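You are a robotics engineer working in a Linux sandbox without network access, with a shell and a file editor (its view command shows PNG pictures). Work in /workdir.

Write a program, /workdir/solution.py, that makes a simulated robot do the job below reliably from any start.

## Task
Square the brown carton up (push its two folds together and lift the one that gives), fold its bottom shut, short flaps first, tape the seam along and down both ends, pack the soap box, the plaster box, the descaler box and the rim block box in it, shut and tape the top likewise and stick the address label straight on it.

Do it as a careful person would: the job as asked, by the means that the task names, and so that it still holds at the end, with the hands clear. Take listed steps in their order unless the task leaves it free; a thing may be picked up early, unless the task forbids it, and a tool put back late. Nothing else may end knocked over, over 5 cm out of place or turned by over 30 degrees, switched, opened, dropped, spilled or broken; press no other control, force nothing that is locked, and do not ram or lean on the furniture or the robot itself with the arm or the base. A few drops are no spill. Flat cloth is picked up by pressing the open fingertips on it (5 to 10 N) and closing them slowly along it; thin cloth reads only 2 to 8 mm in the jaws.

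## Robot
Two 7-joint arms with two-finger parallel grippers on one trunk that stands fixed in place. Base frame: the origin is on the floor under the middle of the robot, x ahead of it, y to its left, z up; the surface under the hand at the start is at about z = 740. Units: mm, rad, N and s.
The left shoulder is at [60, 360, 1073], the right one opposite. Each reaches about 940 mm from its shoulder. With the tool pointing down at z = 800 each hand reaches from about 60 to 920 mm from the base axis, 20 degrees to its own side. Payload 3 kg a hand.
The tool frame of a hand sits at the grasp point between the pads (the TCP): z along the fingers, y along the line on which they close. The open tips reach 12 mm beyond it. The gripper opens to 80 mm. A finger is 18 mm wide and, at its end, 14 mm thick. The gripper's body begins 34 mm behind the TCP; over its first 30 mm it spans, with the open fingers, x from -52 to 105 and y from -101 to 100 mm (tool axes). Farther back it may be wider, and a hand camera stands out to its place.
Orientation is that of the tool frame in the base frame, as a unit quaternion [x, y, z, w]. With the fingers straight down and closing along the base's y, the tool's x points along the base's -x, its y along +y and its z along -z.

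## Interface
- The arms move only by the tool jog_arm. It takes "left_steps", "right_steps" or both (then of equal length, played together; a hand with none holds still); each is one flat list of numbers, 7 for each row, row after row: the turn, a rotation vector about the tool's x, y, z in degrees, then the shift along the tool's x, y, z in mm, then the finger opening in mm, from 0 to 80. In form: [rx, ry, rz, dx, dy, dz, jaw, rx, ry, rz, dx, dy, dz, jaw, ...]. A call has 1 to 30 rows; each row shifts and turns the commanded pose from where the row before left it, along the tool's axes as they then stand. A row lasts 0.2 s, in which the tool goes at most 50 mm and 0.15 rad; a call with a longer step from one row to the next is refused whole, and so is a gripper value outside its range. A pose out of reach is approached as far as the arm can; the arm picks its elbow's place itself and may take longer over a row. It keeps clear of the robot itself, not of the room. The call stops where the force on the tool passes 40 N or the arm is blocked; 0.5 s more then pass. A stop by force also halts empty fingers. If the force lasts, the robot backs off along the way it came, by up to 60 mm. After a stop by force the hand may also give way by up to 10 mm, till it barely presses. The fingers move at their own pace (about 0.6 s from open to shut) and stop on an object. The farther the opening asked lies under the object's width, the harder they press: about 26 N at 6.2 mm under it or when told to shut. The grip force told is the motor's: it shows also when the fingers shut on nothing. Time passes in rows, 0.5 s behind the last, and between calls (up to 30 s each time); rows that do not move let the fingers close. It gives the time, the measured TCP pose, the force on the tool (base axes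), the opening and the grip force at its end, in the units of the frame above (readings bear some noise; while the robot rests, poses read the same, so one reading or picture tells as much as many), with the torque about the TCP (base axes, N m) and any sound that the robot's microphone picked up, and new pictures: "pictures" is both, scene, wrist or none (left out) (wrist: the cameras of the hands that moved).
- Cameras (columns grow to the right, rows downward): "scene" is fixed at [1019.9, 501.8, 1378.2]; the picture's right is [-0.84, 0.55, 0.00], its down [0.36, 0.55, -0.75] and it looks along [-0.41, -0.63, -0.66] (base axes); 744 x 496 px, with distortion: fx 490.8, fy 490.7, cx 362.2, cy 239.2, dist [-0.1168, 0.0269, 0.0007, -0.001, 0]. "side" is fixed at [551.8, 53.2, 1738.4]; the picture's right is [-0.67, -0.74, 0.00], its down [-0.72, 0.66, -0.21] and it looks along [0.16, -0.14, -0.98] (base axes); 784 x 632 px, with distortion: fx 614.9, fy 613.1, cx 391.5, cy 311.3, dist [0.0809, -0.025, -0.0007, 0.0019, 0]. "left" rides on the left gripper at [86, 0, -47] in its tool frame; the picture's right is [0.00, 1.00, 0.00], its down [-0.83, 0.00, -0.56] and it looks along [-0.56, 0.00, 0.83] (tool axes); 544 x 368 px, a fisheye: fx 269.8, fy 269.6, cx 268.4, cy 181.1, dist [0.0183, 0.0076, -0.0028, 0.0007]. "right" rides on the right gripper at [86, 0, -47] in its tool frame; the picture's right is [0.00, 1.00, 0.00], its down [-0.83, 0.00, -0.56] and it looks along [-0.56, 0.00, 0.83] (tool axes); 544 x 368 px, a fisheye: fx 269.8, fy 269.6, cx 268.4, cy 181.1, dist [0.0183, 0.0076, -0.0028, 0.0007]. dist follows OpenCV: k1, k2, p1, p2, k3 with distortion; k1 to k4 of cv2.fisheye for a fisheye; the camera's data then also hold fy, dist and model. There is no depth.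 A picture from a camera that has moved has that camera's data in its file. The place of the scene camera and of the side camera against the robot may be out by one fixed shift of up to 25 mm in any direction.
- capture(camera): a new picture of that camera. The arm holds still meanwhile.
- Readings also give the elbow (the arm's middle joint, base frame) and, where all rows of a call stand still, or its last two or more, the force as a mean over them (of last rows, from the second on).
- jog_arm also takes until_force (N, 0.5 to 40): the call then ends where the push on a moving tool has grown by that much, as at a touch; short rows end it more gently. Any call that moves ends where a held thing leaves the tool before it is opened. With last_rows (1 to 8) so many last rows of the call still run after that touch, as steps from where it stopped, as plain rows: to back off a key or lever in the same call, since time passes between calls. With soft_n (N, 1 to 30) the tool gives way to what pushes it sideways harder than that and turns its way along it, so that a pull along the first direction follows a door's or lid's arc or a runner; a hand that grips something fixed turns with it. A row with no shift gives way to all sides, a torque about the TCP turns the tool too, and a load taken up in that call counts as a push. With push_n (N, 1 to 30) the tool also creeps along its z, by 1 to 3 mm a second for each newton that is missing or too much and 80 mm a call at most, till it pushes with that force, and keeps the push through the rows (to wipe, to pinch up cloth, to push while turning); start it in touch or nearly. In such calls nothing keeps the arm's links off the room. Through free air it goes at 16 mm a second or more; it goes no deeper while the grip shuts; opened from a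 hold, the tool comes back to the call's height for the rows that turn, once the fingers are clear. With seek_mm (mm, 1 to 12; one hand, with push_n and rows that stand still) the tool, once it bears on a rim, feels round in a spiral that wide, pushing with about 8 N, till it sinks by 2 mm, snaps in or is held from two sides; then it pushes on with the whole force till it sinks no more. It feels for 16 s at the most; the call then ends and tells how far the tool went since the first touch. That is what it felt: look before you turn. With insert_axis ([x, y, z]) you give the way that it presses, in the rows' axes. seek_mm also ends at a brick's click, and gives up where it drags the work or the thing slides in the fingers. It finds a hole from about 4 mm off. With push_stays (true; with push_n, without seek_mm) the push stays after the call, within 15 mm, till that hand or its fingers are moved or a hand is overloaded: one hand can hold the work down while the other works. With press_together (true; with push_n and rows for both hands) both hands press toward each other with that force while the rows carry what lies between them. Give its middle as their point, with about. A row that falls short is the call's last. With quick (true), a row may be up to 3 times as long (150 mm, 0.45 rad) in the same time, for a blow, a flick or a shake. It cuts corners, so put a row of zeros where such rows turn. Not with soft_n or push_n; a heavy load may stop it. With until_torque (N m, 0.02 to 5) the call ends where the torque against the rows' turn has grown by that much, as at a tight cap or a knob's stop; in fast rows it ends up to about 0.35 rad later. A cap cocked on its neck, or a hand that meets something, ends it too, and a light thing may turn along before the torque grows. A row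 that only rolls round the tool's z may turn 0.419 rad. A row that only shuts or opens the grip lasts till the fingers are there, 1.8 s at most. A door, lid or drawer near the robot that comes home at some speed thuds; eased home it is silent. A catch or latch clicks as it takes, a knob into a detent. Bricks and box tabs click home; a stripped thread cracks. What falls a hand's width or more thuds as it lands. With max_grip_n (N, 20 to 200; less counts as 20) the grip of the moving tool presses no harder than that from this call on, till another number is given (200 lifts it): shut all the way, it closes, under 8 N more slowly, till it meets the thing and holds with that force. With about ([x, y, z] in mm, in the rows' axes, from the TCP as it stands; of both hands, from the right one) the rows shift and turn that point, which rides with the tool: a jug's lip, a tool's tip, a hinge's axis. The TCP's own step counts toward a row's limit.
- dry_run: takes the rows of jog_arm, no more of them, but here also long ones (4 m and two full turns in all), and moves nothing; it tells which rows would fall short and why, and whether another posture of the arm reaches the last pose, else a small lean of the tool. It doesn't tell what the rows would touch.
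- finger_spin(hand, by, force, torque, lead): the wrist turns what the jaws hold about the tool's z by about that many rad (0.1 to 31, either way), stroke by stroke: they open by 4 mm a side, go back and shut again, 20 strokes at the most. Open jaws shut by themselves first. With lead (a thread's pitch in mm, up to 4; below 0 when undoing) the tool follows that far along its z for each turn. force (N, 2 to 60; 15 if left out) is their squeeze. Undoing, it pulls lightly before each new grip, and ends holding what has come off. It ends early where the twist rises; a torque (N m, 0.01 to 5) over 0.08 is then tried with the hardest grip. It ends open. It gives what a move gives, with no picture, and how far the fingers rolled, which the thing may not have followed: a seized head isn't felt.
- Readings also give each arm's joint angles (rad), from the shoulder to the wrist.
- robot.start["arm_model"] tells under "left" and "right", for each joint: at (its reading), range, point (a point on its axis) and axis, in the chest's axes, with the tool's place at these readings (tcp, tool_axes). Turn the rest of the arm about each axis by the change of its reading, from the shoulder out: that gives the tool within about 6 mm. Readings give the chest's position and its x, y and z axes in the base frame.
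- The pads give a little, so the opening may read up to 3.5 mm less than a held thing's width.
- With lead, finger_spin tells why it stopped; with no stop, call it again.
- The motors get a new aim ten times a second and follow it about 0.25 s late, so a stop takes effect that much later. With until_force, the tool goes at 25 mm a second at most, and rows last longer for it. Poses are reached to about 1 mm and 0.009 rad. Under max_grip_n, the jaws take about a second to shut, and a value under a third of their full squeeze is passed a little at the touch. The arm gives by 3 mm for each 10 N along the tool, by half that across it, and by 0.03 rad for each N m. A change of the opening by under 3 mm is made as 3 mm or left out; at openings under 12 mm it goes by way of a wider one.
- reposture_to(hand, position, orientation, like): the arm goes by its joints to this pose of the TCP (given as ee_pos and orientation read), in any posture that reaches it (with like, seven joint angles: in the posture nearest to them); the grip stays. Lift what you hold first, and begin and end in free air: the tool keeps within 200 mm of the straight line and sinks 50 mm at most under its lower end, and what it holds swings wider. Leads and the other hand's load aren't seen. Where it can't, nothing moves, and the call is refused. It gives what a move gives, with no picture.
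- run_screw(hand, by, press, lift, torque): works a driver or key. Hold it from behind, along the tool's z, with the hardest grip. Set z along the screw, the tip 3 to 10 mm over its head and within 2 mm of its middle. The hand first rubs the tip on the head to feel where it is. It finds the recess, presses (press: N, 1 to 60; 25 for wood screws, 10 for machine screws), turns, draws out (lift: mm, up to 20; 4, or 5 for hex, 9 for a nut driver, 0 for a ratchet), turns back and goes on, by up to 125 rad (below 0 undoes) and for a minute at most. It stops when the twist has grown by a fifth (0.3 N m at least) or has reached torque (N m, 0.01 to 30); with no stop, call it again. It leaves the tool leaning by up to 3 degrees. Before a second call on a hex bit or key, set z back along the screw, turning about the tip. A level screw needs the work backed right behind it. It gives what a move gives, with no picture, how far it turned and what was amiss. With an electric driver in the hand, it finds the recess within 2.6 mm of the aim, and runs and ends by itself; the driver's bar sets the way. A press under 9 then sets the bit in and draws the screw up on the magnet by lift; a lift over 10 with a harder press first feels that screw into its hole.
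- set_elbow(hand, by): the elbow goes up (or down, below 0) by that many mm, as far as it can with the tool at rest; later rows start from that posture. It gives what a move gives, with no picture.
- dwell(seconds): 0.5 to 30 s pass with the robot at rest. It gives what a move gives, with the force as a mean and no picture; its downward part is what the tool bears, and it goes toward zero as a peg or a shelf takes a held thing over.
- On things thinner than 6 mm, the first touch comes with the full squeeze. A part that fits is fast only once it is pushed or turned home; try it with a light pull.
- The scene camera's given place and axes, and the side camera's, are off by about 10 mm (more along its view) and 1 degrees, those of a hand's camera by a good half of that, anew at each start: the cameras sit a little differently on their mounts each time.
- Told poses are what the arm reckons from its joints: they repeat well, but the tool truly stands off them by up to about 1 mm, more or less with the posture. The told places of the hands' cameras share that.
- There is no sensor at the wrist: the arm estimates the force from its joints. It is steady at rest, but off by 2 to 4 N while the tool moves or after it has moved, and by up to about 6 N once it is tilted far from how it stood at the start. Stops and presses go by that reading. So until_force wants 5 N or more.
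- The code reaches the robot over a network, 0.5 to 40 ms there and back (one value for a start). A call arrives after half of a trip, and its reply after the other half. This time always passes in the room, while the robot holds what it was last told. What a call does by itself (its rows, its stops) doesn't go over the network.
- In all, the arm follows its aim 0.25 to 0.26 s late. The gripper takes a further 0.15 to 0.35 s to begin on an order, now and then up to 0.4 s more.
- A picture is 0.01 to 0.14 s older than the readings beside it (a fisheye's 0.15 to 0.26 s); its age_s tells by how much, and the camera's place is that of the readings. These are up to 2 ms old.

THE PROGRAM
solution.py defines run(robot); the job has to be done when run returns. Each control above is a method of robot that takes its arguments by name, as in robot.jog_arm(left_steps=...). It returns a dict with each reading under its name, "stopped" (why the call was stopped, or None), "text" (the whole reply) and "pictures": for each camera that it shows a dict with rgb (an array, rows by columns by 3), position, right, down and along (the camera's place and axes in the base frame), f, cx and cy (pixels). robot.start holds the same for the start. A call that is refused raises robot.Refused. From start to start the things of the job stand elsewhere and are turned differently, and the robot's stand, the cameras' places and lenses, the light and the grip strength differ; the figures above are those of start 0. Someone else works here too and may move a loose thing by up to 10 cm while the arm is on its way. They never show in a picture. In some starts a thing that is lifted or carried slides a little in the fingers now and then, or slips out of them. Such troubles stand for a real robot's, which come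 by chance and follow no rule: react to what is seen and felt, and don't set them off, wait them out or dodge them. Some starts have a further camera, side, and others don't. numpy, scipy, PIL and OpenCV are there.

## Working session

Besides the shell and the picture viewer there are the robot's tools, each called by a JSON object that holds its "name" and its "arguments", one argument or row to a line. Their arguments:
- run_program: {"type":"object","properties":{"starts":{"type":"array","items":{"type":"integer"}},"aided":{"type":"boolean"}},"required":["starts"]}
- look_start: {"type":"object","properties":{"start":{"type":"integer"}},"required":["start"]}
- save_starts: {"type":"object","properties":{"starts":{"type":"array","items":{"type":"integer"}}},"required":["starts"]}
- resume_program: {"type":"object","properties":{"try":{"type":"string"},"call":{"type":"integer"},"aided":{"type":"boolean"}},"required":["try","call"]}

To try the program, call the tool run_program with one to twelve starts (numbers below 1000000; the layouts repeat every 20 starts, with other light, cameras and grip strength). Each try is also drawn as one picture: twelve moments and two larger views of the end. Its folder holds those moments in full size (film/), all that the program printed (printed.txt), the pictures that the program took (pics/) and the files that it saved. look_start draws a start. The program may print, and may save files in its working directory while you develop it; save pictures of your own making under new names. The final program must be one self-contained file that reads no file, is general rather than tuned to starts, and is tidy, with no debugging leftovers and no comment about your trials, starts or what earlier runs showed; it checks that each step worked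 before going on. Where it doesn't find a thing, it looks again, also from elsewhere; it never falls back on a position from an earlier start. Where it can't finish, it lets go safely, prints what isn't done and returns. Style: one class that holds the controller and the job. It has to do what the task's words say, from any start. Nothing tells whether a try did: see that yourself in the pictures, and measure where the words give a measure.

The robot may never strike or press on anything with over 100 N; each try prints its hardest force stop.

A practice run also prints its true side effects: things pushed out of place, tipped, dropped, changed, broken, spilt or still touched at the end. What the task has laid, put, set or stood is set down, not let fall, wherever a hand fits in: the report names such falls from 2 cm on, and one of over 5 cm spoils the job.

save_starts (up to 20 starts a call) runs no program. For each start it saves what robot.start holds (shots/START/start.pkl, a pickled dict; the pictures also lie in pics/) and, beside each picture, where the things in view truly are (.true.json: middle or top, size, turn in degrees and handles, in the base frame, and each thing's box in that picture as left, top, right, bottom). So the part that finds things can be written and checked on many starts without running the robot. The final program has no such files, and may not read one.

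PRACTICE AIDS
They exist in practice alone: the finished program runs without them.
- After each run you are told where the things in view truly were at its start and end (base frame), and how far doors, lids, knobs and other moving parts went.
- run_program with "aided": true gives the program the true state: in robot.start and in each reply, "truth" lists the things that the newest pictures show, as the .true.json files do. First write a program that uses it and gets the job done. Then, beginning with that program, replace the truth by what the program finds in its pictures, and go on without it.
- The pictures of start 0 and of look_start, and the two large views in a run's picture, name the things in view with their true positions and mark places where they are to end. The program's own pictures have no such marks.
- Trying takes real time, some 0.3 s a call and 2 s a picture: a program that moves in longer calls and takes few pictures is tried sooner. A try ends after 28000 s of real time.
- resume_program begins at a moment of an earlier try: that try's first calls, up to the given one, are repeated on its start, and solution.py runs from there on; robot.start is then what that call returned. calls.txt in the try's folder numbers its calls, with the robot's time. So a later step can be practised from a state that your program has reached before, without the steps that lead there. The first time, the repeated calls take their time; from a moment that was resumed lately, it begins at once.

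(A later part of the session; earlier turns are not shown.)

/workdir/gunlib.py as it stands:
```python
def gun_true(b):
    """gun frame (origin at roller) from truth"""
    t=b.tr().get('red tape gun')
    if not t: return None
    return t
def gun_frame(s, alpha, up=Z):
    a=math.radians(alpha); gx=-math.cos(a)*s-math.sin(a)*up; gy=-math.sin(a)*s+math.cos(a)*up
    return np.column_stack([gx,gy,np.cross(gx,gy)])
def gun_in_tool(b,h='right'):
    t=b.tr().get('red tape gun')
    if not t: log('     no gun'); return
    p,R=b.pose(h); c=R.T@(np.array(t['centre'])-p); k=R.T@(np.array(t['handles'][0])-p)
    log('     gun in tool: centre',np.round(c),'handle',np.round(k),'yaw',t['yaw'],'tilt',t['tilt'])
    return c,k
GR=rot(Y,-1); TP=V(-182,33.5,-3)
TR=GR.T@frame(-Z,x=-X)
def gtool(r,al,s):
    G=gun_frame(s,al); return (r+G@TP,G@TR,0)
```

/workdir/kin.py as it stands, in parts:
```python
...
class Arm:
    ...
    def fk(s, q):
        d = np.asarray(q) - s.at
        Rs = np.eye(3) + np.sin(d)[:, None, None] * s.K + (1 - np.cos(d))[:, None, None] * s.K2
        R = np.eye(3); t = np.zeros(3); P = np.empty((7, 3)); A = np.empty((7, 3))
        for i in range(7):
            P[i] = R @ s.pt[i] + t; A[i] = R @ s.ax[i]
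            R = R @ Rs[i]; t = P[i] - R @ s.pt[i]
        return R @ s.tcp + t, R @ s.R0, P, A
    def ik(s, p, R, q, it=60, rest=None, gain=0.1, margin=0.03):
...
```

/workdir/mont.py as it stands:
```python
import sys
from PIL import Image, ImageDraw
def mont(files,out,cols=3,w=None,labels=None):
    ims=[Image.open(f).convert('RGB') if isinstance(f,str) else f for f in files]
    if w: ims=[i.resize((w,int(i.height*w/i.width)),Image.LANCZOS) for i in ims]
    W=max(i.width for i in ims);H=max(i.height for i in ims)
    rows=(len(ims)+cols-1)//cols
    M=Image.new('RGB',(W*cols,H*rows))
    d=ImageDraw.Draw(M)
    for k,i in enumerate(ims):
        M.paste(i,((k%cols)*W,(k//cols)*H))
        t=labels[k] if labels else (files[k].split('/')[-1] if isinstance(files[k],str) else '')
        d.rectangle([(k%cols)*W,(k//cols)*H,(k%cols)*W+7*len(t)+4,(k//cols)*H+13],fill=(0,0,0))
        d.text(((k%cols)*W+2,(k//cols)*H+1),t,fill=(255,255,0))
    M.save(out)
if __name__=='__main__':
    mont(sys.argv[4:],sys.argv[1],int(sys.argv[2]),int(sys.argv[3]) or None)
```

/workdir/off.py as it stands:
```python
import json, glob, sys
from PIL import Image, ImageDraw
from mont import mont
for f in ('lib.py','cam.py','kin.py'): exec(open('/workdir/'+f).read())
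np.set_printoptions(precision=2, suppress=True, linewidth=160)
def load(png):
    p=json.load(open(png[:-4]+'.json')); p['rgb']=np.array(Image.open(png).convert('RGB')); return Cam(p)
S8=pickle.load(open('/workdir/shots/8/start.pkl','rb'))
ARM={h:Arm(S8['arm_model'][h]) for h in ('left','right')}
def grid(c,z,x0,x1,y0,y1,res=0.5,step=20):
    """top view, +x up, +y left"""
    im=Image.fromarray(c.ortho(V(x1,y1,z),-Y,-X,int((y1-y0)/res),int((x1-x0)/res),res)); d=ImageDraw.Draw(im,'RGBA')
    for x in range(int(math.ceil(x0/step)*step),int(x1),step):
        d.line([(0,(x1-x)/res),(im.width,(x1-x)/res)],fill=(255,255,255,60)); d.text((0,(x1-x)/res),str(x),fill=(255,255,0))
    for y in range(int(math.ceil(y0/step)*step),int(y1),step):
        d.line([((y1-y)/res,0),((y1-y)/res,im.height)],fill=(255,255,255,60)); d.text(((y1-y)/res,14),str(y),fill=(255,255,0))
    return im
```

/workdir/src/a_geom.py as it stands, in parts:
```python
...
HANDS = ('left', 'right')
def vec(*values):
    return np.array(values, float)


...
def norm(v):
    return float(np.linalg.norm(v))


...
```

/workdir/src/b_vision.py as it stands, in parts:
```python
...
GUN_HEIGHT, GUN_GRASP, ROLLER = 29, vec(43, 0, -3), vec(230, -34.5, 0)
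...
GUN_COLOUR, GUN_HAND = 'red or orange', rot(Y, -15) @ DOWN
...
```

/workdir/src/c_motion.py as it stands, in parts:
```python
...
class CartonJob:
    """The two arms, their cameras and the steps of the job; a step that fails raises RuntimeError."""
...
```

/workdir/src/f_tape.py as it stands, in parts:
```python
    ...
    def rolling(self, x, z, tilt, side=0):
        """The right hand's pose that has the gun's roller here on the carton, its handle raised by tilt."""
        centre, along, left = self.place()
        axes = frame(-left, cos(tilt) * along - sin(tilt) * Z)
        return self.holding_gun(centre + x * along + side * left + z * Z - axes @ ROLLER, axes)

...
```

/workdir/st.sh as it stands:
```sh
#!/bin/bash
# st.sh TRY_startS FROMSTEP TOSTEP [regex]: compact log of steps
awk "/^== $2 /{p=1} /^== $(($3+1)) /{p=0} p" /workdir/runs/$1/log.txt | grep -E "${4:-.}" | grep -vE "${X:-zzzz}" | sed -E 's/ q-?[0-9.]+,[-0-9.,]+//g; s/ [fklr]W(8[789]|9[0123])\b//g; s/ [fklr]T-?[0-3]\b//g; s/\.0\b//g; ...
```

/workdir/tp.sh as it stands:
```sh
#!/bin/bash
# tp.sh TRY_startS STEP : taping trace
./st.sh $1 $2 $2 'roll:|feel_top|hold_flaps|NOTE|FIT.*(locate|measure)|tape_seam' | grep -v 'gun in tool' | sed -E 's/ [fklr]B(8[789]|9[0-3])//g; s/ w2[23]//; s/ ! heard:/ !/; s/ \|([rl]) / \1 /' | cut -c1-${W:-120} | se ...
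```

View /workdir/runs/082_start2/film.png

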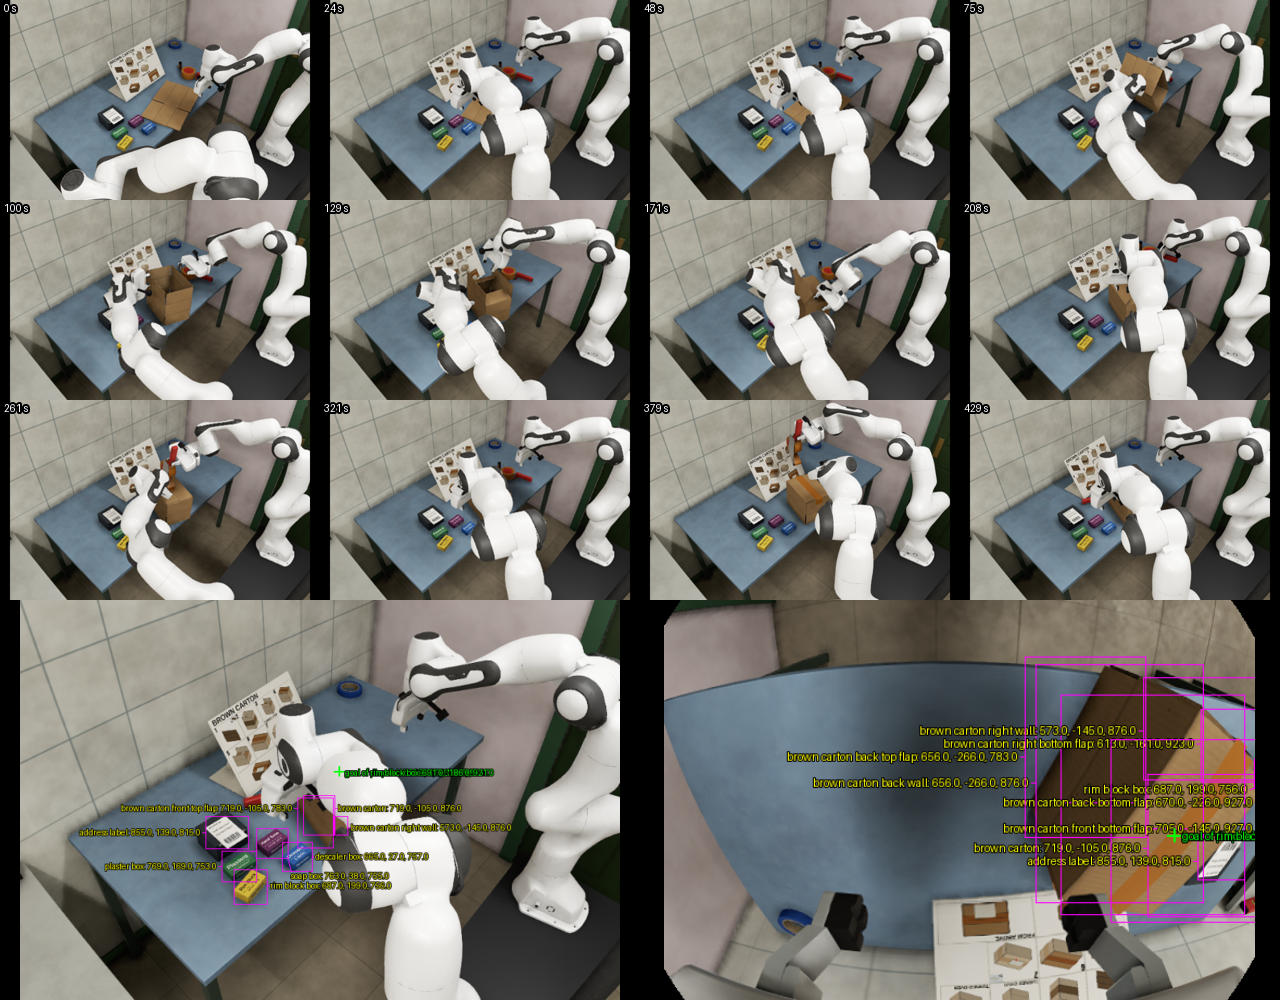

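```bash
cd /workdir; ./st.sh 082_start2 4 4 | sed -n '/^121 /,/^129 /p' | cut -c1-140; ./st.sh 082_start2 4 4 | sed -n '/^186 /,/^195 /p' | cut -c1-330;  for s in 4 7 5; do echo S$s; awk '/^== [0-9]/{if(c)print "   ->",c; printf "%s",$0} match($0,/fw=[-0-9,]+\/[-0-9]+\/[0-9]+ c=[-0-9.,]+/){c=substr($0,RSTART,RLENGTH)}' runs/082_start$s/log.txt; echo; done
```

```text
121 tape_seam |l 621,-166,968 F-1,-0,-2 w21 fB90 kB90 lB90 rB90 h159 c=684.5,-187
122 tape_seam |l 675,-132,967 F2,-2,2 w80 fB90 kB90 lB90 rB90 h159 c=684.5,-186
123 tape_seam |l 675,-130,944 F1,-3,14 w80 fB90 kB90 lB90 rB90 h159 c=684.5,-186
124 bear_down |l 675,-130,944 F1,-3,19 w80 fB90 kB90 lB90 rB90 h159 c=684.5,-186
125 roll |r 524,-125,1103 F6,-5,8 w22 ! heard: rip, rip, rip fB90 kB90 lB90 rB90 h159 c=685.5,-186
126 roll |r 466,-104,1085 F6,-5,1 w23 ! heard: rip, rip fB90 kB90 lB90 rB90 h159 c=685.5,-186
127 roll |r 388,-74,1031 F4,-5,-6 w22 fB90 kB90 lB90 rB90 h159 c=685.5,-186
128 roll |r 399,-78,1031 F6,-7,-6 w22 ! heard: rip fB90 kB90 lB90 rB90 h162 c=701.5,-190.5
129 roll |r 399,-78,1018 F5,-4,-7 w22 ! heard: rip fB90 kB90 lB90 rB90 h162 c=702.5,-190.5
186 roll |r 914,-259,1070 F4,-3,-6 w22 ! right hand out of reach, approached as far as the arm can: row 8 (row 8: the arm is stretched; short by 12 mm and 0.017 rad) fB90
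  NOTE TROUBLE a pose was out of reach
187 withdraw |l 630,-170,1034 F-2,-1,-2 w80 fB90 kB90 lB90 rB90 h163 c=698,-189.5
188 withdraw |r 909,-277,1076 F4,-3,-6 w22 fB90 kB90 lB90 rB90 h163 c=698,-189.5
189 withdraw |l 630,-170,1034 F-2,0,-2 w80 |r 909,-278,1076 F5,-3,-6 w22 fB90 kB90 lB90 rB90 h163 c=698,-189.5
190 return_gun |r 888,-298,1073 F4,-4,-5 w22 ! right hand out of reach, approached as far as the arm can: row 3 (row 3: the arm is stretched; short by 5 mm and 0.035 rad)
191 return_gun |r 881,-305,1071 F5,-3,-4 w22 ! right hand out of reach, approached as far as the arm can: row 2 (row 2: the arm is stretched; short by 8 mm and 0.07 rad) 
192 return_gun |r 877,-309,1070 F4,-3,-5 w22 ! right hand out of reach, approached as far as the arm can: row 1 (row 1: the arm is stretched; short by 4 mm and 0.035 rad)
193 return_gun |r 875,-310,1071 F3,-2,-6 w22 ! right hand out of reach, approached as far as the arm can: row 1 (row 1: the arm is stretched; short by 10 mm and 0.087 rad
194 review |l 562,1,1116 F1,-1,0 w80 |r 561,-330,1126 F-0,-1,0 w80 ! heard: thud fB90 kB90 lB90 rB90 h161 c=687.5,-185.5
195 review |l 562,1,1116 F0,-1,0 w80 |r 560,-330,1126 F-1,-1,1 w80 fB90 kB90 lB90 rB90 h161 c=687.5,-185.5
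S4
== 0 look over the table   -> fw=705,-167,742/-78/0 c=723.0,-250.0
== 1 square the carton up   -> fw=727,-97,876/160/90 c=693.0,-177.0
== 2 fold the short bottom flaps   -> fw=720,-95,876/159/90 c=686.0,-175.0
== 3 fold the long bottom flaps   -> fw=723,-102,876/156/90 c=684.5,-180.0
== 4 tape the bottom   -> fw=729,-106,876/158/90 c=694.5,-185.5
== 5 turn the carton over   -> fw=658,-62,792/-19/90 c=632.5,-145.0
== 6 pack the rim block box   -> fw=668,-55,792/-19/90 c=643.5,-138.0
== 7 pack the descaler box   -> fw=669,-52,792/-19/90 c=643.5,-135.0
== 8 pack the soap box   -> fw=670,-49,792/-19/90 c=644.5,-132.0
== 9 pack the plaster box   -> fw=671,-48,792/-19/90 c=645.0,-131.0
== 10 slide the carton out   -> fw=717,-67,792/-22/90 c=688.0,-149.0
== 11 fold the short top flaps   -> fw=717,-66,792/-22/90 c=688.0,-148.0
== 12 fold the long top flaps   -> fw=717,-69,792/-23/90 c=686.0,-150.0
== 13 tape the top
S7
== 0 look over the table   -> fw=737,-208,742/-106/0 c=713.5,-290.0
== 1 square the carton up   -> fw=728,-99,876/162/90 c=691.5,-177.5
== 2 fold the short bottom flaps   -> fw=719,-96,876/160/90 c=686.5,-176.5
== 3 fold the long bottom flaps   -> fw=718,-105,876/158/90 c=683.5,-184.5
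== 4 tape the bottom   -> fw=716,-107,876/160/90 c=683.0,-187.5
== 5 turn the carton over   -> fw=660,-62,792/-19/90 c=634.5,-145.0
== 6 pack the rim block box   -> fw=666,-51,792/-19/90 c=640.5,-134.0
== 7 pack the descaler box   -> fw=668,-46,792/-20/90 c=641.5,-129.0
== 8 pack the soap box   -> fw=670,-42,792/-20/90 c=643.0,-124.5
== 9 pack the plaster box   -> fw=671,-40,792/-20/90 c=644.0,-122.5
== 10 slide the carton out   -> fw=720,-61,792/-23/90 c=689.5,-142.0
== 11 fold the short top flaps   -> fw=717,-60,792/-23/90 c=686.5,-141.0
== 12 fold the long top flaps   -> fw=717,-59,792/-24/90 c=685.0,-139.5
== 13 tape the top
S5
== 0 look over the table   -> fw=751,-165,742/-107/0 c=726.5,-246.0
== 1 square the carton up   -> fw=727,-98,876/161/90 c=691.5,-177.5
== 2 fold the short bottom flaps   -> fw=720,-97,876/159/90 c=686.0,-176.5
== 3 fold the long bottom flaps   -> fw=723,-104,876/156/90 c=686.5,-183.0
== 4 tape the bottom   -> fw=721,-105,876/157/90 c=685.5,-184.0
== 5 turn the carton over   -> fw=663,-63,792/-19/90 c=636.0,-145.5
== 6 pack the rim block box   -> fw=666,-57,792/-19/90 c=638.5,-139.5
== 7 pack the descaler box   -> fw=667,-54,792/-20/90 c=639.0,-136.0
== 8 pack the soap box   -> fw=668,-52,792/-20/90 c=639.5,-134.0
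== 9 pack the plaster box   -> fw=669,-51,792/-20/90 c=640.5,-133.5
== 10 slide the carton out   -> fw=721,-69,792/-21/90 c=690.5,-150.5
== 11 fold the short top flaps   -> fw=721,-70,792/-22/90 c=691.5,-152.0
== 12 fold the long top flaps   -> fw=723,-71,792/-22/90 c=691.0,-151.5
== 13 tape the top   -> fw=723,-70,792/-22/90 c=691.5,-151.0
== 14 peel the label   -> fw=723,-70,792/-22/90 c=691.5,-151.0
== 15 stick the label on   -> fw=719,-68,792/-22/90 c=688.0,-149.0
== 16 put the tape gun back
```

```bash
cd /workdir; for d in runs/078_* runs/082_*; do echo $d $(stat -c %y $d/calls.txt | cut -c1-19) $(ls -t --time-style=full-iso -l $d | tail -1 | awk '{print $7}' | cut -c1-8); done; nproc; ls runs/082_start4 | grep -v fit; ls *.py
```

```text
runs/078_start0 1970-01-01 00:00:00 00:00:00
runs/078_start1 1970-01-01 00:00:00 00:00:00
runs/078_start2 1970-01-01 00:00:00 00:00:00
runs/078_start3 1970-01-01 00:00:00 00:00:00
runs/078_start4 1970-01-01 00:00:00 00:00:00
runs/078_start5 1970-01-01 00:00:00 00:00:00
runs/078_start6 1970-01-01 00:00:00 00:00:00
runs/078_start8 1970-01-01 00:00:00 00:00:00
runs/082_start2 1970-01-01 00:00:00 00:00:00
runs/082_start3 1970-01-01 00:00:00 00:00:00
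runs/082_start4 1970-01-01 00:00:00 00:00:00
runs/082_start5 1970-01-01 00:00:00 00:00:00
runs/082_start7 1970-01-01 00:00:00 00:00:00
2
calls.txt
film
film.png
log.txt
pics
printed.txt
solution.py
states.pkl
cam.py
crop.py
dev.py
e1.py
e10.py
e11.py
e12.py
e13.py
e14.py
e15.py
e16.py
e17.py
e18.py
e19.py
e2.py
e20.py
e3.py
e4.py
e5.py
e6.py
e7.py
e8.py
e9.py
ed.py
f2.py
fl.py
gunlib.py
kin.py
lib.py
mont.py
off.py
offv.py
p1.py
p2.py
p3.py
p4.py
pk.py
plan.py
solution.py
sq.py
t.py
t1.py
t2.py
t3.py
t4.py
tp.py
x1.py
```

```bash
cd /workdir; X='FIT|NOTE' W=125 ./st.sh 082_start4 13 13 | sed -E 's/ [fklr][BT](8[789]|9[0-3])//g' | sed -n '8,40p'; grep -E '^\[34[0-4]\]' runs/082_start4/log.txt | grep -o 'q[-0-9.,]*'; cat plan.py | head -60
```

```text
308 take_gun |r 747,-606,766 F0,-0,-0 w44 fT42 kT44 h-23 c=686,-150
309 shut |r 747,-606,766 F0,-0,-1 w28 fT42 kT44 h-23 c=686,-150
310 shut |r 747,-606,766 F1,-2,-1 w22 fT42 kT44 h-23 c=686,-150
311 take_gun |r 748,-606,916 F1,-1,-7 w22 fT42 kT44 h-23 c=686,-150
312 take_gun |r 690,-521,1010 F0,-3,-6 w22 fT42 kT44 h-23 c=686,-150
314 roll |r 775,-256,1135 F1,0,-7 w22 fT42 kT44 h-23
315 roll |r 819,-203,1128 F1,1,-8 w22 fT42 kT44 h-23
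316 measure_gun |l 585,-108,1032 F1,0,0 w80 fT42 kT44 h-23 c=686,-150
317 measure_gun |l 585,-108,1032 F1,0,0 w80 fT42 kT44 h-23 c=686,-150
319 hold_flaps |l 627,-126,986 F1,1,0 w80 fT42 kT44 h-23 c=686,-150
320 hold_flaps |l 627,-126,986 F1,1,0 w80 fT42 kT44 h-23 c=686,-150
321 hold_flaps |l 626,-128,859 F-2,2,13 w29 h-23 c=686,-150
322 bear_down |l 626,-128,859 F-4,4,19 w29 h-23 c=686,-150
323 bear_down |l 626,-128,859 F-4,5,20 w29 h-23 c=686,-150
324 bear_down |l 626,-128,859 F-5,6,24 w29 h-23 c=686,-150
325 hold_flaps |l 626,-128,859 F-5,6,24 w29 h-23 c=686,-150
326 hold_flaps |l 623,-127,860 F-1,4,22 w29 h-23 c=686.5,-150
327 roll |r 893,-238,972 F1,0,-8 w22 h-23 c=686.5,-150
328 roll |r 879,-232,974 F1,-0,-7 w22 h-23 c=686.5,-150
329 roll |r 879,-231,973 F0,2,-8 w22 ! heard: rip h-23 c=686.5,-150
330 roll |r 879,-233,982 F-0,0,-8 w22 ! heard: snap, rip h-23 c=686.5,-150
331 roll |r 880,-232,993 F1,-0,-8 w22 ! heard: rip h-23 c=686.5,-150
332 roll |r 880,-232,1011 F2,0,-8 w22 ! heard: rip h-23 c=686.5,-150
333 roll |r 788,-192,1074 F1,0,-8 w22 h-23 c=686.5,-150
334 feel_top STOP:row 15 (right hand): changed by as much as was asked|r 789,-192,1050 F0,2,-4 w22 ! heard: rip lB9
335 feel_top |r 789,-192,1050 F0,2,-3 w22 h-23 c=686.5,-150
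336 roll |r 684,-144,1050 F3,1,6 w22 ! heard: rip, rip, rip h-23 c=686.5,-150
337 tape_seam |l 623,-127,885 F1,1,-1 w30 h-23 c=686.5,-150
338 tape_seam |l 680,-92,883 F1,-2,-1 w80 h-23 c=686.5,-150
339 tape_seam |l 679,-91,860 F-0,-4,12 w80 h-23 c=686.5,-150
340 bear_down |l 679,-91,860 F-2,-1,16 w80 h-23
341 roll |r 528,-74,1018 F3,1,1 w23 ! heard: rip, rip, rip, rip h-23
342 roll |r 470,-47,1000 F3,-1,-3 w23 ! heard: rip, rip h-23
q-0.1,1.3,1.0,1.3,-0.2,0.9,-1.5
q-0.1,-0.1,0.5,2.5,2.4,0.9,-0.2
q-0.0,-0.1,0.6,2.7,2.6,0.9,-0.5
q1.6,-0.3,-1.0,2.8,2.9,0.9,-1.1
q1.8,-0.4,-1.2,2.8,2.9,0.9,-1.2
from off import *
exec(open('/workdir/gunlib.py').read())
def spheres(h,q,jaw=40):
    p,R,P,A=ARM[h].fk(q); side=A[5]*(1 if h=='right' else -1); W=P[4]
    f=A[4]*np.sign(A[4]@(P[3]-W)); S=[]
    for t in (0,.33,.66): S.append((P[1]+t*(P[2]-P[1]),62,'upper'))
    for k in (-35,35): S.append((P[3]+k*A[3],60,'elbow'))
    for d in (384,320,250): S.append((W+f*d,58,'fore'))
    for d,o,r in ((190,45,40),(140,75,32),(90,85,32),(45,80,40),(0,65,52)): S.append((W+f*d+side*o,r,'strip'))
    S.append((W,55,'wrist'))
    for z in (-245,-205,-165,-135): S.append((p+R@V(0,0,z),48,'l7'))
    S.append((p+R@V(42,0,-200)*0+(W+P[6]-R[:,2]*107)/2,50,'l6'))
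    for y in (-75,-38,0,38,75):
        S.append((p+R@V(0,y,-58),24,'hand')); S.append((p+R@V(0,y,-78),28,'hand'))
    S.append((p+R@V(86,0,-50),19,'cam')); S.append((p+R@V(55,0,-85),12,'cam')); S.append((p+R@V(-38,0,-60),18,'box'))
    return S
def box(c,size,yaw=0): return (np.array(c,float),rot(Z,yaw),np.array(size)/2)
ROOM={'table':box((930,-200,720),(746,1400,40)),'boxes':box((710,110,757),(240,280,34)),'feeder':box((910,90,777),(200,200,76)),'card':box((1130,-250,900),(230,420,320))}
def clear(h,q,room=None,other=None):
    S=spheres(h,q); best=(999,'')
    for n,(c,R,hs) in (ROOM if room is None else room).items():
        for p,r,nm in S:
            d=np.abs(R.T@(p-c))-hs; d=np.linalg.norm(np.maximum(d,0))+min(d.max(),0)-r
            if d<best[0]: best=(round(float(d)),nm+'-'+n)
    if other is not None:
        for p2,r2,n2 in other:
            for p,r,nm in S:
                d=np.linalg.norm(p-p2)-r-r2
                if d<best[0]: best=(round(float(d)),nm+'-o'+n2)
    return best
def sols(h,p,R,n=40,seed=0):
    A=ARM[h]; rng=np.random.default_rng(seed); out=[]
    for i in range(n):
        q0=A.at if i==0 else np.clip(A.at+rng.normal(0,1,7)*V(.6,.5,.7,.4,1.3,.6,1.5),A.lo+.1,A.hi-.1)
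        q,e=A.ik(p,R,q0,50)
        if e<1 and q[3]>0.5 and all(np.abs(q-o).max()>0.3 for o in out): out.append(q)
    return sorted(out,key=lambda q:-A.margin(q))
def track(h,q,poses,step=25,turn=8):
    A=ARM[h]; Q=[]; worst=0; c,S=A.fk(q)[:2]
    for w in poses:
        p,R=w[:2]; rv=Rot.from_matrix(S.T@R).as_rotvec(); n=max(1,int(np.ceil(max(np.linalg.norm(p-c)/step,np.degrees(np.linalg.norm(rv))/turn))))
        for k in range(1,n+1):
            q,e=A.ik(c+(p-c)*k/n,S@Rot.from_rotvec(rv*k/n).as_matrix(),q,15); worst=max(worst,e)
        c,S=p,R; Q.append(q)
    return np.array(Q),worst
```

```bash
cd /workdir; cat kin.py; head -20 off.py; grep -E '^\[(3(14|15|27|33|36|4[0-5]))\]' runs/082_start4/log.txt | grep -oE '\|r [-0-9,]+|q[-0-9.,]+' | paste - - ; echo; grep -E 'roll:' runs/082_start5/log.txt | grep -oE '\|r [-0-9,]+|q[-0-9.,]+' | paste - - | awk 'NR%2==1' | tail -24
```

```text
SHOULDER = {'left': V(60, 360, 1073), 'right': V(60, -360, 1073)}
class Arm:
    def __init__(s, m, chest=V(0, 0, 1073)):
        s.at = np.array(m['at']); s.lo, s.hi = np.array(m['range']).T
        s.pt = np.array(m['point']) + chest; s.ax = np.array([unit(a) for a in m['axis']])
        s.tcp = np.array(m['tcp']) + chest
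        u, _, vt = np.linalg.svd(np.array(m['tool_axes']).T); s.R0 = u @ vt
        s.K = np.array([np.cross(np.eye(3), a) for a in s.ax]); s.K2 = s.K @ s.K
    def fk(s, q):
        d = np.asarray(q) - s.at
        Rs = np.eye(3) + np.sin(d)[:, None, None] * s.K + (1 - np.cos(d))[:, None, None] * s.K2
        R = np.eye(3); t = np.zeros(3); P = np.empty((7, 3)); A = np.empty((7, 3))
        for i in range(7):
            P[i] = R @ s.pt[i] + t; A[i] = R @ s.ax[i]
            R = R @ Rs[i]; t = P[i] - R @ s.pt[i]
        return R @ s.tcp + t, R @ s.R0, P, A
    def ik(s, p, R, q, it=60, rest=None, gain=0.1, margin=0.03):
        q = np.array(q, float)
        for k in range(it):
            c, S, P, A = s.fk(q)
            e = np.r_[(p - c) / 300, cv2.Rodrigues(R @ S.T)[0].ravel()]
            J = np.vstack([np.cross(A, c - P).T / 300, A.T])
            n = np.linalg.norm(e)
            if n < 1e-4 and (rest is None or k > 25): break
            if n > 0.3: e *= 0.3 / n
            Ji = J.T @ np.linalg.inv(J @ J.T + 1e-3 * np.eye(6))
            dq = Ji @ e
            if rest is not None and k <= 20:
                nv = np.linalg.svd(J)[2][-1]; dq += nv * (nv @ (gain * rest(q)))
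            q = np.clip(q + dq, s.lo + margin, s.hi - margin)
        c, S, P, A = s.fk(q)
        return q, np.linalg.norm(p - c) + 300 * np.linalg.norm(cv2.Rodrigues(R @ S.T)[0])
    def margin(s, q): return float(np.min(np.minimum(q - s.lo, s.hi - q)))
import json, glob, sys
from PIL import Image, ImageDraw
from mont import mont
for f in ('lib.py','cam.py','kin.py'): exec(open('/workdir/'+f).read())
np.set_printoptions(precision=2, suppress=True, linewidth=160)
def load(png):
    p=json.load(open(png[:-4]+'.json')); p['rgb']=np.array(Image.open(png).convert('RGB')); return Cam(p)
S8=pickle.load(open('/workdir/shots/8/start.pkl','rb'))
ARM={h:Arm(S8['arm_model'][h]) for h in ('left','right')}
def grid(c,z,x0,x1,y0,y1,res=0.5,step=20):
    """top view, +x up, +y left"""
    im=Image.fromarray(c.ortho(V(x1,y1,z),-Y,-X,int((y1-y0)/res),int((x1-x0)/res),res)); d=ImageDraw.Draw(im,'RGBA')
    for x in range(int(math.ceil(x0/step)*step),int(x1),step):
        d.line([(0,(x1-x)/res),(im.width,(x1-x)/res)],fill=(255,255,255,60)); d.text((0,(x1-x)/res),str(x),fill=(255,255,0))
    for y in range(int(math.ceil(y0/step)*step),int(y1),step):
        d.line([((y1-y)/res,0),((y1-y)/res,im.height)],fill=(255,255,255,60)); d.text(((y1-y)/res,14),str(y),fill=(255,255,0))
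    return im
|r 775,-256,1135	q-0.3,0.4,0.2,1.7,1.4,1.1,0.9
|r 819,-203,1128	q-0.2,0.5,0.3,1.5,1.4,1.0,1.0
|r 893,-238,972	q-0.2,1.0,0.2,1.1,1.3,1.1,1.3
|r 788,-192,1074	q-0.2,0.5,0.3,1.7,1.5,0.9,0.8
|r 684,-144,1050	q-0.2,0.2,0.4,2.1,1.8,0.8,0.6
q-0.1,1.3,1.0,1.3,-0.2,0.9,-1.5	|r 528,-74,1018
q-0.1,-0.1,0.5,2.5,2.4,0.9,-0.2	|r 470,-47,1000
q-0.0,-0.1,0.6,2.7,2.6,0.9,-0.5	|r 410,-21,998
q1.6,-0.3,-1.0,2.8,2.9,0.9,-1.1	|r 408,-20,989
q1.8,-0.4,-1.2,2.8,2.9,0.9,-1.2	|r 406,-20,984
q1.9,-0.5,-1.3,2.8,2.9,0.9,-1.3	

|r 770,-287,1219	q-0.6,0.3,0.6,1.7,1.3,1.0,1.1
|r 892,-271,1055	q-0.4,1.0,0.5,1.0,1.0,1.1,1.5
|r 878,-265,1060	q-0.4,0.9,0.5,1.2,1.0,1.0,1.4
|r 878,-266,1078	q-0.4,0.9,0.5,1.2,1.0,1.0,1.5
|r 786,-226,1160	q-0.5,0.4,0.7,1.7,1.3,0.9,1.0
|r 525,-117,1104	q-0.5,-0.4,0.8,2.6,2.2,1.0,0.2
|r 390,-60,1032	q-0.3,-0.8,1.1,2.9,2.9,1.1,-0.3
|r 403,-65,1020	q-0.4,-0.7,1.2,2.9,2.8,1.1,-0.4
|r 402,-65,1003	q-0.4,-0.6,1.1,2.9,2.9,1.1,-0.5
|r 425,-74,1000	q-0.5,-0.5,1.1,2.9,2.8,1.2,-0.5
|r 469,-92,1047	q-0.5,-0.5,0.9,2.8,2.4,1.1,-0.0
|r 436,-80,1083	q-0.3,-0.7,0.8,2.8,2.4,1.0,0.3
|r 780,-254,1135	q-0.3,0.4,0.3,1.7,1.4,1.1,0.9
|r 903,-235,979	q-0.1,1.1,0.2,0.9,1.3,1.1,1.4
|r 887,-228,981	q-0.2,1.0,0.3,1.1,1.3,1.1,1.3
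|r 887,-230,1001	q-0.2,1.0,0.3,1.1,1.3,1.1,1.3
|r 791,-191,1082	q-0.2,0.5,0.4,1.7,1.5,0.9,0.9
|r 532,-85,1018	q-0.2,-0.1,0.5,2.5,2.3,0.9,-0.2
|r 396,-29,945	q-0.0,-0.0,0.7,2.8,2.9,1.1,-1.0
|r 408,-33,933	q-0.1,0.0,0.7,2.8,2.8,1.2,-1.1
|r 408,-33,916	q-0.0,0.1,0.7,2.8,2.8,1.2,-1.1
|r 450,-50,939	q-0.1,0.1,0.6,2.7,2.7,1.1,-0.8
|r 499,-71,976	q-0.1,0.0,0.6,2.6,2.4,0.9,-0.2
|r 506,-289,1146	q-0.2,-0.4,0.0,2.6,1.5,1.3,0.8
```

```bash
cd /workdir; cat > k1.py <<'EOF'
import pickle, numpy as np, cv2, math
src=''.join(open(f'/workdir/src/{f}.py').read() for f in ('a_geom','b_vision','c_motion','d_square','e_flaps','f_tape','g_pack','h_label','z_run'))
exec(src); V=vec; exec(open('/workdir/kin.py').read())
np.set_printoptions(precision=2, suppress=True, linewidth=160)
S8=pickle.load(open('/workdir/shots/8/start.pkl','rb')); ARM={h:Arm(S8['arm_model'][h]) for h in HANDS}
def job(x,y,h,rim):
    j=CartonJob.__new__(CartonJob); j.table=740; j.rim=rim; j.carton=vec(x,y,h,90,90,90,90,90); j.gun_hold=GUN_HAND.T @ -GUN_GRASP, GUN_HAND.T; return j
def manifold(A,p,R,q0,n=60,step=0.08):
    q,e=A.ik(p,R,q0,100,margin=-0.6); out=[q]
    for sgn in (1,-1):
        q=out[0] if sgn==1 else first; first=q.copy(); last=None
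        for k in range(n):
            c,S,P,Ax=A.fk(q); J=np.vstack([np.cross(Ax,c-P).T/300,Ax.T]); nv=np.linalg.svd(J)[2][-1]
            if last is None: nv*=sgn*np.sign(nv[0])
            elif nv@last<0: nv=-nv
            last=nv; q,e=A.ik(p,R,q+step*nv,10,margin=-0.6)
            if e>1: break
            out.append(q) if sgn==1 else out.insert(0,q)
    return np.array(out)
EOF
cat > t.py <<'EOF'
from k1 import *
A=ARM['right']; print(A.lo,A.hi)
for c in ((686,-150,-23,842),(686,-183,-22,926.5)):
  j=job(*c)
  for pt in ((-162,-8,25),):
    p,R,_=j.rolling(*pt); M=manifold(A,p,R,vec(-0.2,-0.3,0.7,2.8,2.8,1.1,-0.8),40)
    print(c,pt,p)
    for q in M[::5]: print('  ',q,A.fk(q)[2][3].round())
EOF
python3 t.py
```

```text
[-2.86 -1.73 -2.86  0.1  -2.86 -0.58 -3.65] [2.86 1.73 2.86 3.04 2.86 3.12 2.08]
(686, -150, -23, 842) (-162, -8, 25) [395.46 -23.42 944.3 ]
   [-0.42 -1.73  1.99  2.81  3.46  1.05  0.5 ] [-189. -165.  991.]
   [-0.52 -1.46  1.89  2.82  3.39  1.13  0.25] [-176. -135. 1080.]
   [-0.6  -1.19  1.81  2.84  3.31  1.19  0.  ] [-144. -125. 1171.]
   [-0.66 -0.92  1.73  2.84  3.21  1.22 -0.25] [ -95. -137. 1255.]
   [-0.71 -0.64  1.66  2.84  3.11  1.23 -0.5 ] [ -34. -172. 1323.]
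   [-0.74 -0.36  1.58  2.84  3.01  1.2  -0.75] [  34. -224. 1369.]
   [-0.68 -0.11  1.43  2.83  2.93  1.16 -0.98] [  94. -283. 1388.]
   [-0.42 -0.04  1.14  2.83  2.91  1.15 -1.04] [ 111. -300. 1390.]
   [-0.14 -0.02  0.86  2.83  2.91  1.14 -1.05] [ 115. -305. 1390.]
   [ 0.14 -0.02  0.58  2.83  2.9   1.14 -1.06] [ 116. -307. 1390.]
   [ 0.42 -0.02  0.29  2.82  2.9   1.14 -1.06] [ 118. -308. 1390.]
   [ 0.7  -0.02  0.01  2.82  2.9   1.14 -1.07] [ 119. -309. 1390.]
   [ 0.99 -0.02 -0.28  2.82  2.9   1.14 -1.07] [ 120. -311. 1390.]
   [ 1.27 -0.02 -0.56  2.82  2.9   1.14 -1.08] [ 121. -312. 1390.]
   [ 1.55 -0.02 -0.84  2.82  2.9   1.13 -1.08] [ 123. -314. 1390.]
   [ 1.83 -0.03 -1.13  2.82  2.89  1.13 -1.1 ] [ 126. -318. 1390.]
   [ 2.1  -0.08 -1.41  2.82  2.88  1.12 -1.14] [ 137. -331. 1389.]
(686, -183, -22, 926.5) (-162, -8, 25) [ 393.3   -61.51 1028.8 ]
   [-0.15 -2.29  2.25  2.95  3.43  1.11  1.17] [-132. -267.  826.]
   [-0.29 -2.1   2.04  2.96  3.35  1.17  0.96] [-163. -216.  883.]
   [-0.39 -1.86  1.86  2.97  3.26  1.21  0.73] [-184. -175.  959.]
   [-0.44 -1.61  1.7   2.98  3.15  1.23  0.49] [-190. -152. 1049.]
   [-0.46 -1.36  1.55  2.97  3.04  1.22  0.24] [-181. -150. 1142.]
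   [-0.43 -1.1   1.4   2.97  2.94  1.18  0.  ] [-156. -171. 1229.]
   [-0.36 -0.86  1.22  2.95  2.86  1.12 -0.23] [-119. -210. 1301.]
   [-0.22 -0.66  1.01  2.94  2.8   1.05 -0.44] [ -78. -257. 1350.]
   [-0.02 -0.51  0.75  2.92  2.77  0.98 -0.61] [ -41. -301. 1378.]
   [ 0.21 -0.43  0.47  2.91  2.75  0.93 -0.74] [ -12. -337. 1391.]
   [ 0.47 -0.39  0.19  2.9   2.74  0.89 -0.84] [  12. -367. 1396.]
   [ 0.73 -0.38 -0.09  2.89  2.73  0.85 -0.94] [  33. -394. 1397.]
   [ 0.99 -0.4  -0.38  2.88  2.73  0.81 -1.05] [  56. -422. 1394.]
   [ 1.23 -0.46 -0.66  2.87  2.74  0.76 -1.17] [  81. -454. 1385.]
   [ 1.46 -0.56 -0.92  2.85  2.76  0.71 -1.33] [ 111. -493. 1367.]
   [ 1.63 -0.72 -1.14  2.83  2.8   0.64 -1.56] [ 145. -538. 1334.]
   [ 1.73 -0.91 -1.31  2.81  2.86  0.57 -1.83] [ 177. -581. 1283.]
```

```bash
cd /workdir; cat > t.py <<'EOF'
from k1 import *
A=ARM['right']
def best_q5(j,pt):
    p,R,_=j.rolling(*pt); M=manifold(A,p,R,vec(-0.2,-0.3,0.7,2.8,2.8,1.1,-0.8),12,0.1)
    el=np.array([A.fk(q)[2][3] for q in M]); i=el[:,2].argmax(); return M[i,4],M[i,3]
def far(j,pt):
    p,R,_=j.rolling(*pt); q,e=A.ik(p,R,vec(-0.2,1.0,0.3,1.1,1.3,1.1,1.3),100); return q[3],e,norm(A.fk(q)[2][4]-SHOULDER['right'])
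for rim,ys in ((842,(-190,-150,-110,-70)),(926.5,(-210,-180,-150))):
  for y in ys:
    for h in (-10,-20,-30):
      print(rim,y,h,' | '.join('x%d q5 %.2f %.2f q4far %.2f'%(x,best_q5(job(x,y,h,rim),(-162,-8,25))[0],best_q5(job(x,y,h,rim),(-150,-8,30))[0],far(job(x,y,h,rim),(152,-46,98))[0]) for x in (680,700,720)))
EOF
python3 t.py
```

```text
842 -190 -10 x680 q5 2.20 2.14 q4far 0.48 | x700 q5 2.18 2.12 q4far 0.87 | x720 q5 2.16 2.11 q4far 0.58
842 -190 -20 x680 q5 2.67 2.58 q4far 1.07 | x700 q5 2.63 2.55 q4far 0.87 | x720 q5 2.60 2.52 q4far 0.45
842 -190 -30 x680 q5 3.06 2.97 q4far 1.33 | x700 q5 3.02 2.93 q4far 1.21 | x720 q5 2.98 2.89 q4far 1.06
842 -150 -10 x680 q5 2.36 2.29 q4far 0.57 | x700 q5 2.33 2.26 q4far 0.80 | x720 q5 2.30 2.24 q4far 0.13
842 -150 -20 x680 q5 2.80 2.71 q4far 1.08 | x700 q5 2.76 2.67 q4far 0.90 | x720 q5 2.71 2.63 q4far 0.54
842 -150 -30 x680 q5 3.16 3.07 q4far 1.35 | x700 q5 3.11 3.03 q4far 1.23 | x720 q5 3.07 2.99 q4far 1.09
842 -110 -10 x680 q5 2.50 2.43 q4far 0.55 | x700 q5 2.46 2.39 q4far 0.54 | x720 q5 2.43 2.36 q4far 0.89
842 -110 -20 x680 q5 2.90 2.82 q4far 1.08 | x700 q5 2.86 2.77 q4far 0.90 | x720 q5 2.82 2.73 q4far 0.54
842 -110 -30 x680 q5 3.24 3.16 q4far 1.35 | x700 q5 3.19 3.11 q4far 1.23 | x720 q5 3.15 3.07 q4far 1.09
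842 -70 -10 x680 q5 2.62 2.54 q4far 0.46 | x700 q5 2.58 2.50 q4far 0.13 | x720 q5 2.54 2.46 q4far 0.87
842 -70 -20 x680 q5 2.99 2.91 q4far 1.06 | x700 q5 2.95 2.87 q4far 0.87 | x720 q5 2.90 2.82 q4far 0.44
842 -70 -30 x680 q5 3.30 3.23 q4far 1.33 | x700 q5 3.26 3.19 q4far 1.21 | x720 q5 3.22 3.15 q4far 1.07
926.5 -210 -10 x680 q5 2.05 1.99 q4far 0.45 | x700 q5 2.04 1.98 q4far 0.84 | x720 q5 2.03 1.97 q4far 1.13
926.5 -210 -20 x680 q5 2.56 2.45 q4far 1.05 | x700 q5 2.52 2.42 q4far 0.86 | x720 q5 2.48 2.39 q4far 0.46
926.5 -210 -30 x680 q5 3.00 2.89 q4far 1.33 | x700 q5 2.95 2.84 q4far 1.20 | x720 q5 2.90 2.80 q4far 1.06
926.5 -180 -10 x680 q5 2.18 2.11 q4far 0.55 | x700 q5 2.17 2.09 q4far 0.13 | x720 q5 2.14 2.07 q4far 0.13
926.5 -180 -20 x680 q5 2.67 2.56 q4far 1.08 | x700 q5 2.63 2.52 q4far 0.89 | x720 q5 2.59 2.49 q4far 0.48
926.5 -180 -30 x680 q5 3.08 2.98 q4far 1.35 | x700 q5 3.03 2.93 q4far 1.23 | x720 q5 2.99 2.89 q4far 1.08
926.5 -150 -10 x680 q5 2.31 2.22 q4far 0.59 | x700 q5 2.28 2.19 q4far 0.37 | x720 q5 2.25 2.17 q4far 0.13
926.5 -150 -20 x680 q5 2.77 2.66 q4far 1.09 | x700 q5 2.72 2.62 q4far 0.91 | x720 q5 2.68 2.58 q4far 0.57
926.5 -150 -30 x680 q5 3.16 3.06 q4far 1.36 | x700 q5 3.11 3.01 q4far 1.24 | x720 q5 3.06 2.97 q4far 1.10
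```

```bash
cd /workdir; W=110 ./tp.sh 082_start3 4 10,42; X='zzz' W=150 ./st.sh 082_start3 6 8 'NOTE|stroke|drag' | head -30
```

```text
109 hold_flaps l 618,-165,944 F-0,-1,17 h158 c=679,-187.5
110 roll r 889,-268,1058 F1,-1,-4 h158 c=680,-187
111 roll r 875,-262,1056 F2,-2,-5 h158 c=680,-187
112 roll r 875,-262,1058 F1,-1,-4 h158 c=679,-187.5
113 roll r 876,-263,1056 F2,-1,-4 h158 c=678,-187.5
114 roll r 875,-262,1066 F1,0,-4 ! rip h158 c=678,-187.5
115 roll r 875,-262,1078 F2,-0,-4 ! rip h158 c=678,-187.5
116 roll r 876,-262,1094 F2,-0,-5 ! rip h158 c=678,-187.5
117 roll r 782,-224,1158 F2,-1,-4 h158 c=678,-187.5
118 feel_top STOP:row 16 (right hand): changed by as much as was asked|r 783,-225,1133 F1,-0,1 ! ri
119 feel_top r 783,-225,1133 F1,-0,1 h158 c=678,-187.5
  NOTE creep 6.8 4.7
120 roll r 678,-184,1133 F4,0,15 ! rip, rip, rip h158 c=678.5,-187
121 tape_seam l 617,-165,969 F-2,0,-2 h158 c=678.5,-187
122 tape_seam l 671,-132,966 F-0,-1,-0 w80 h158 c=678.5,-186.5
123 tape_seam l 671,-130,944 F-1,0,11 w80 h158 c=678.5,-186.5
126 roll r 518,-120,1101 F2,-0,10 ! rip, rip, rip h158 c=678.5,-186.5
127 roll r 461,-97,1084 F3,-2,4 ! rip, rip h158 c=678.5,-186.5
128 roll r 384,-67,1028 F2,-0,-3 h158 c=678.5,-186.5
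129 roll r 395,-71,1028 F1,-0,-4 ! rip h161 c=694,-191.5
130 roll r 394,-71,1016 F1,-1,-4 ! rip h161 c=695.5,-192
131 roll r 396,-72,1007 F1,-2,-3 h161 c=696.5,-192
132 roll r 395,-71,998 F1,-0,-4 h161 c=697.5,-193
133 roll r 396,-71,991 F2,0,-4 h161 c=697.5,-193
134 roll r 418,-80,995 F1,-1,-4 h161 c=697.5,-193
135 roll r 438,-88,1022 F1,-1,-3 h161 c=697.5,-193
136 roll r 461,-98,1043 F1,-0,-4 h161 c=697.5,-193
137 roll r 488,-108,1060 F0,-0,-4 h161 c=697.5,-193
138 roll r 429,-84,1080 F2,-0,-5 h161 c=697.5,-193
139 roll r 496,-326,1228 F2,-0,-4 ! snap h161 c=697.5,-193
140 tape_seam l 670,-130,1013 F0,-1,-1 w80 h161 c=697.5,-193
  FIT25 locate 696.2,-191,-19.4,88.3,88.8,90,89.3,90 q0.76 h161 c=697.5,-193
  NOTE contrast 25.3,25.2,25.6,23.9,24.1,23.2,22.9,23.4,22.8,22.6,22.5,21.9,20.9,22,20.7,18.8,17.1,15.2
  NOTE room rim block box 32.2
  NOTE packed rim block box 13.8,-31.9 0.8
  NOTE packed rim block box 90.2,-33.7 0.9
  NOTE room descaler box 9.5
  NOTE packed descaler box 2.6,-34.7 0.8
  NOTE room soap box -24.5
  NOTE TROUBLE there is no room to take a box
  NOTE room soap box -24.6
  NOTE TROUBLE there is no room to take a box
  NOTE room soap box -24.8
  NOTE TROUBLE there is no room to take a box
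```

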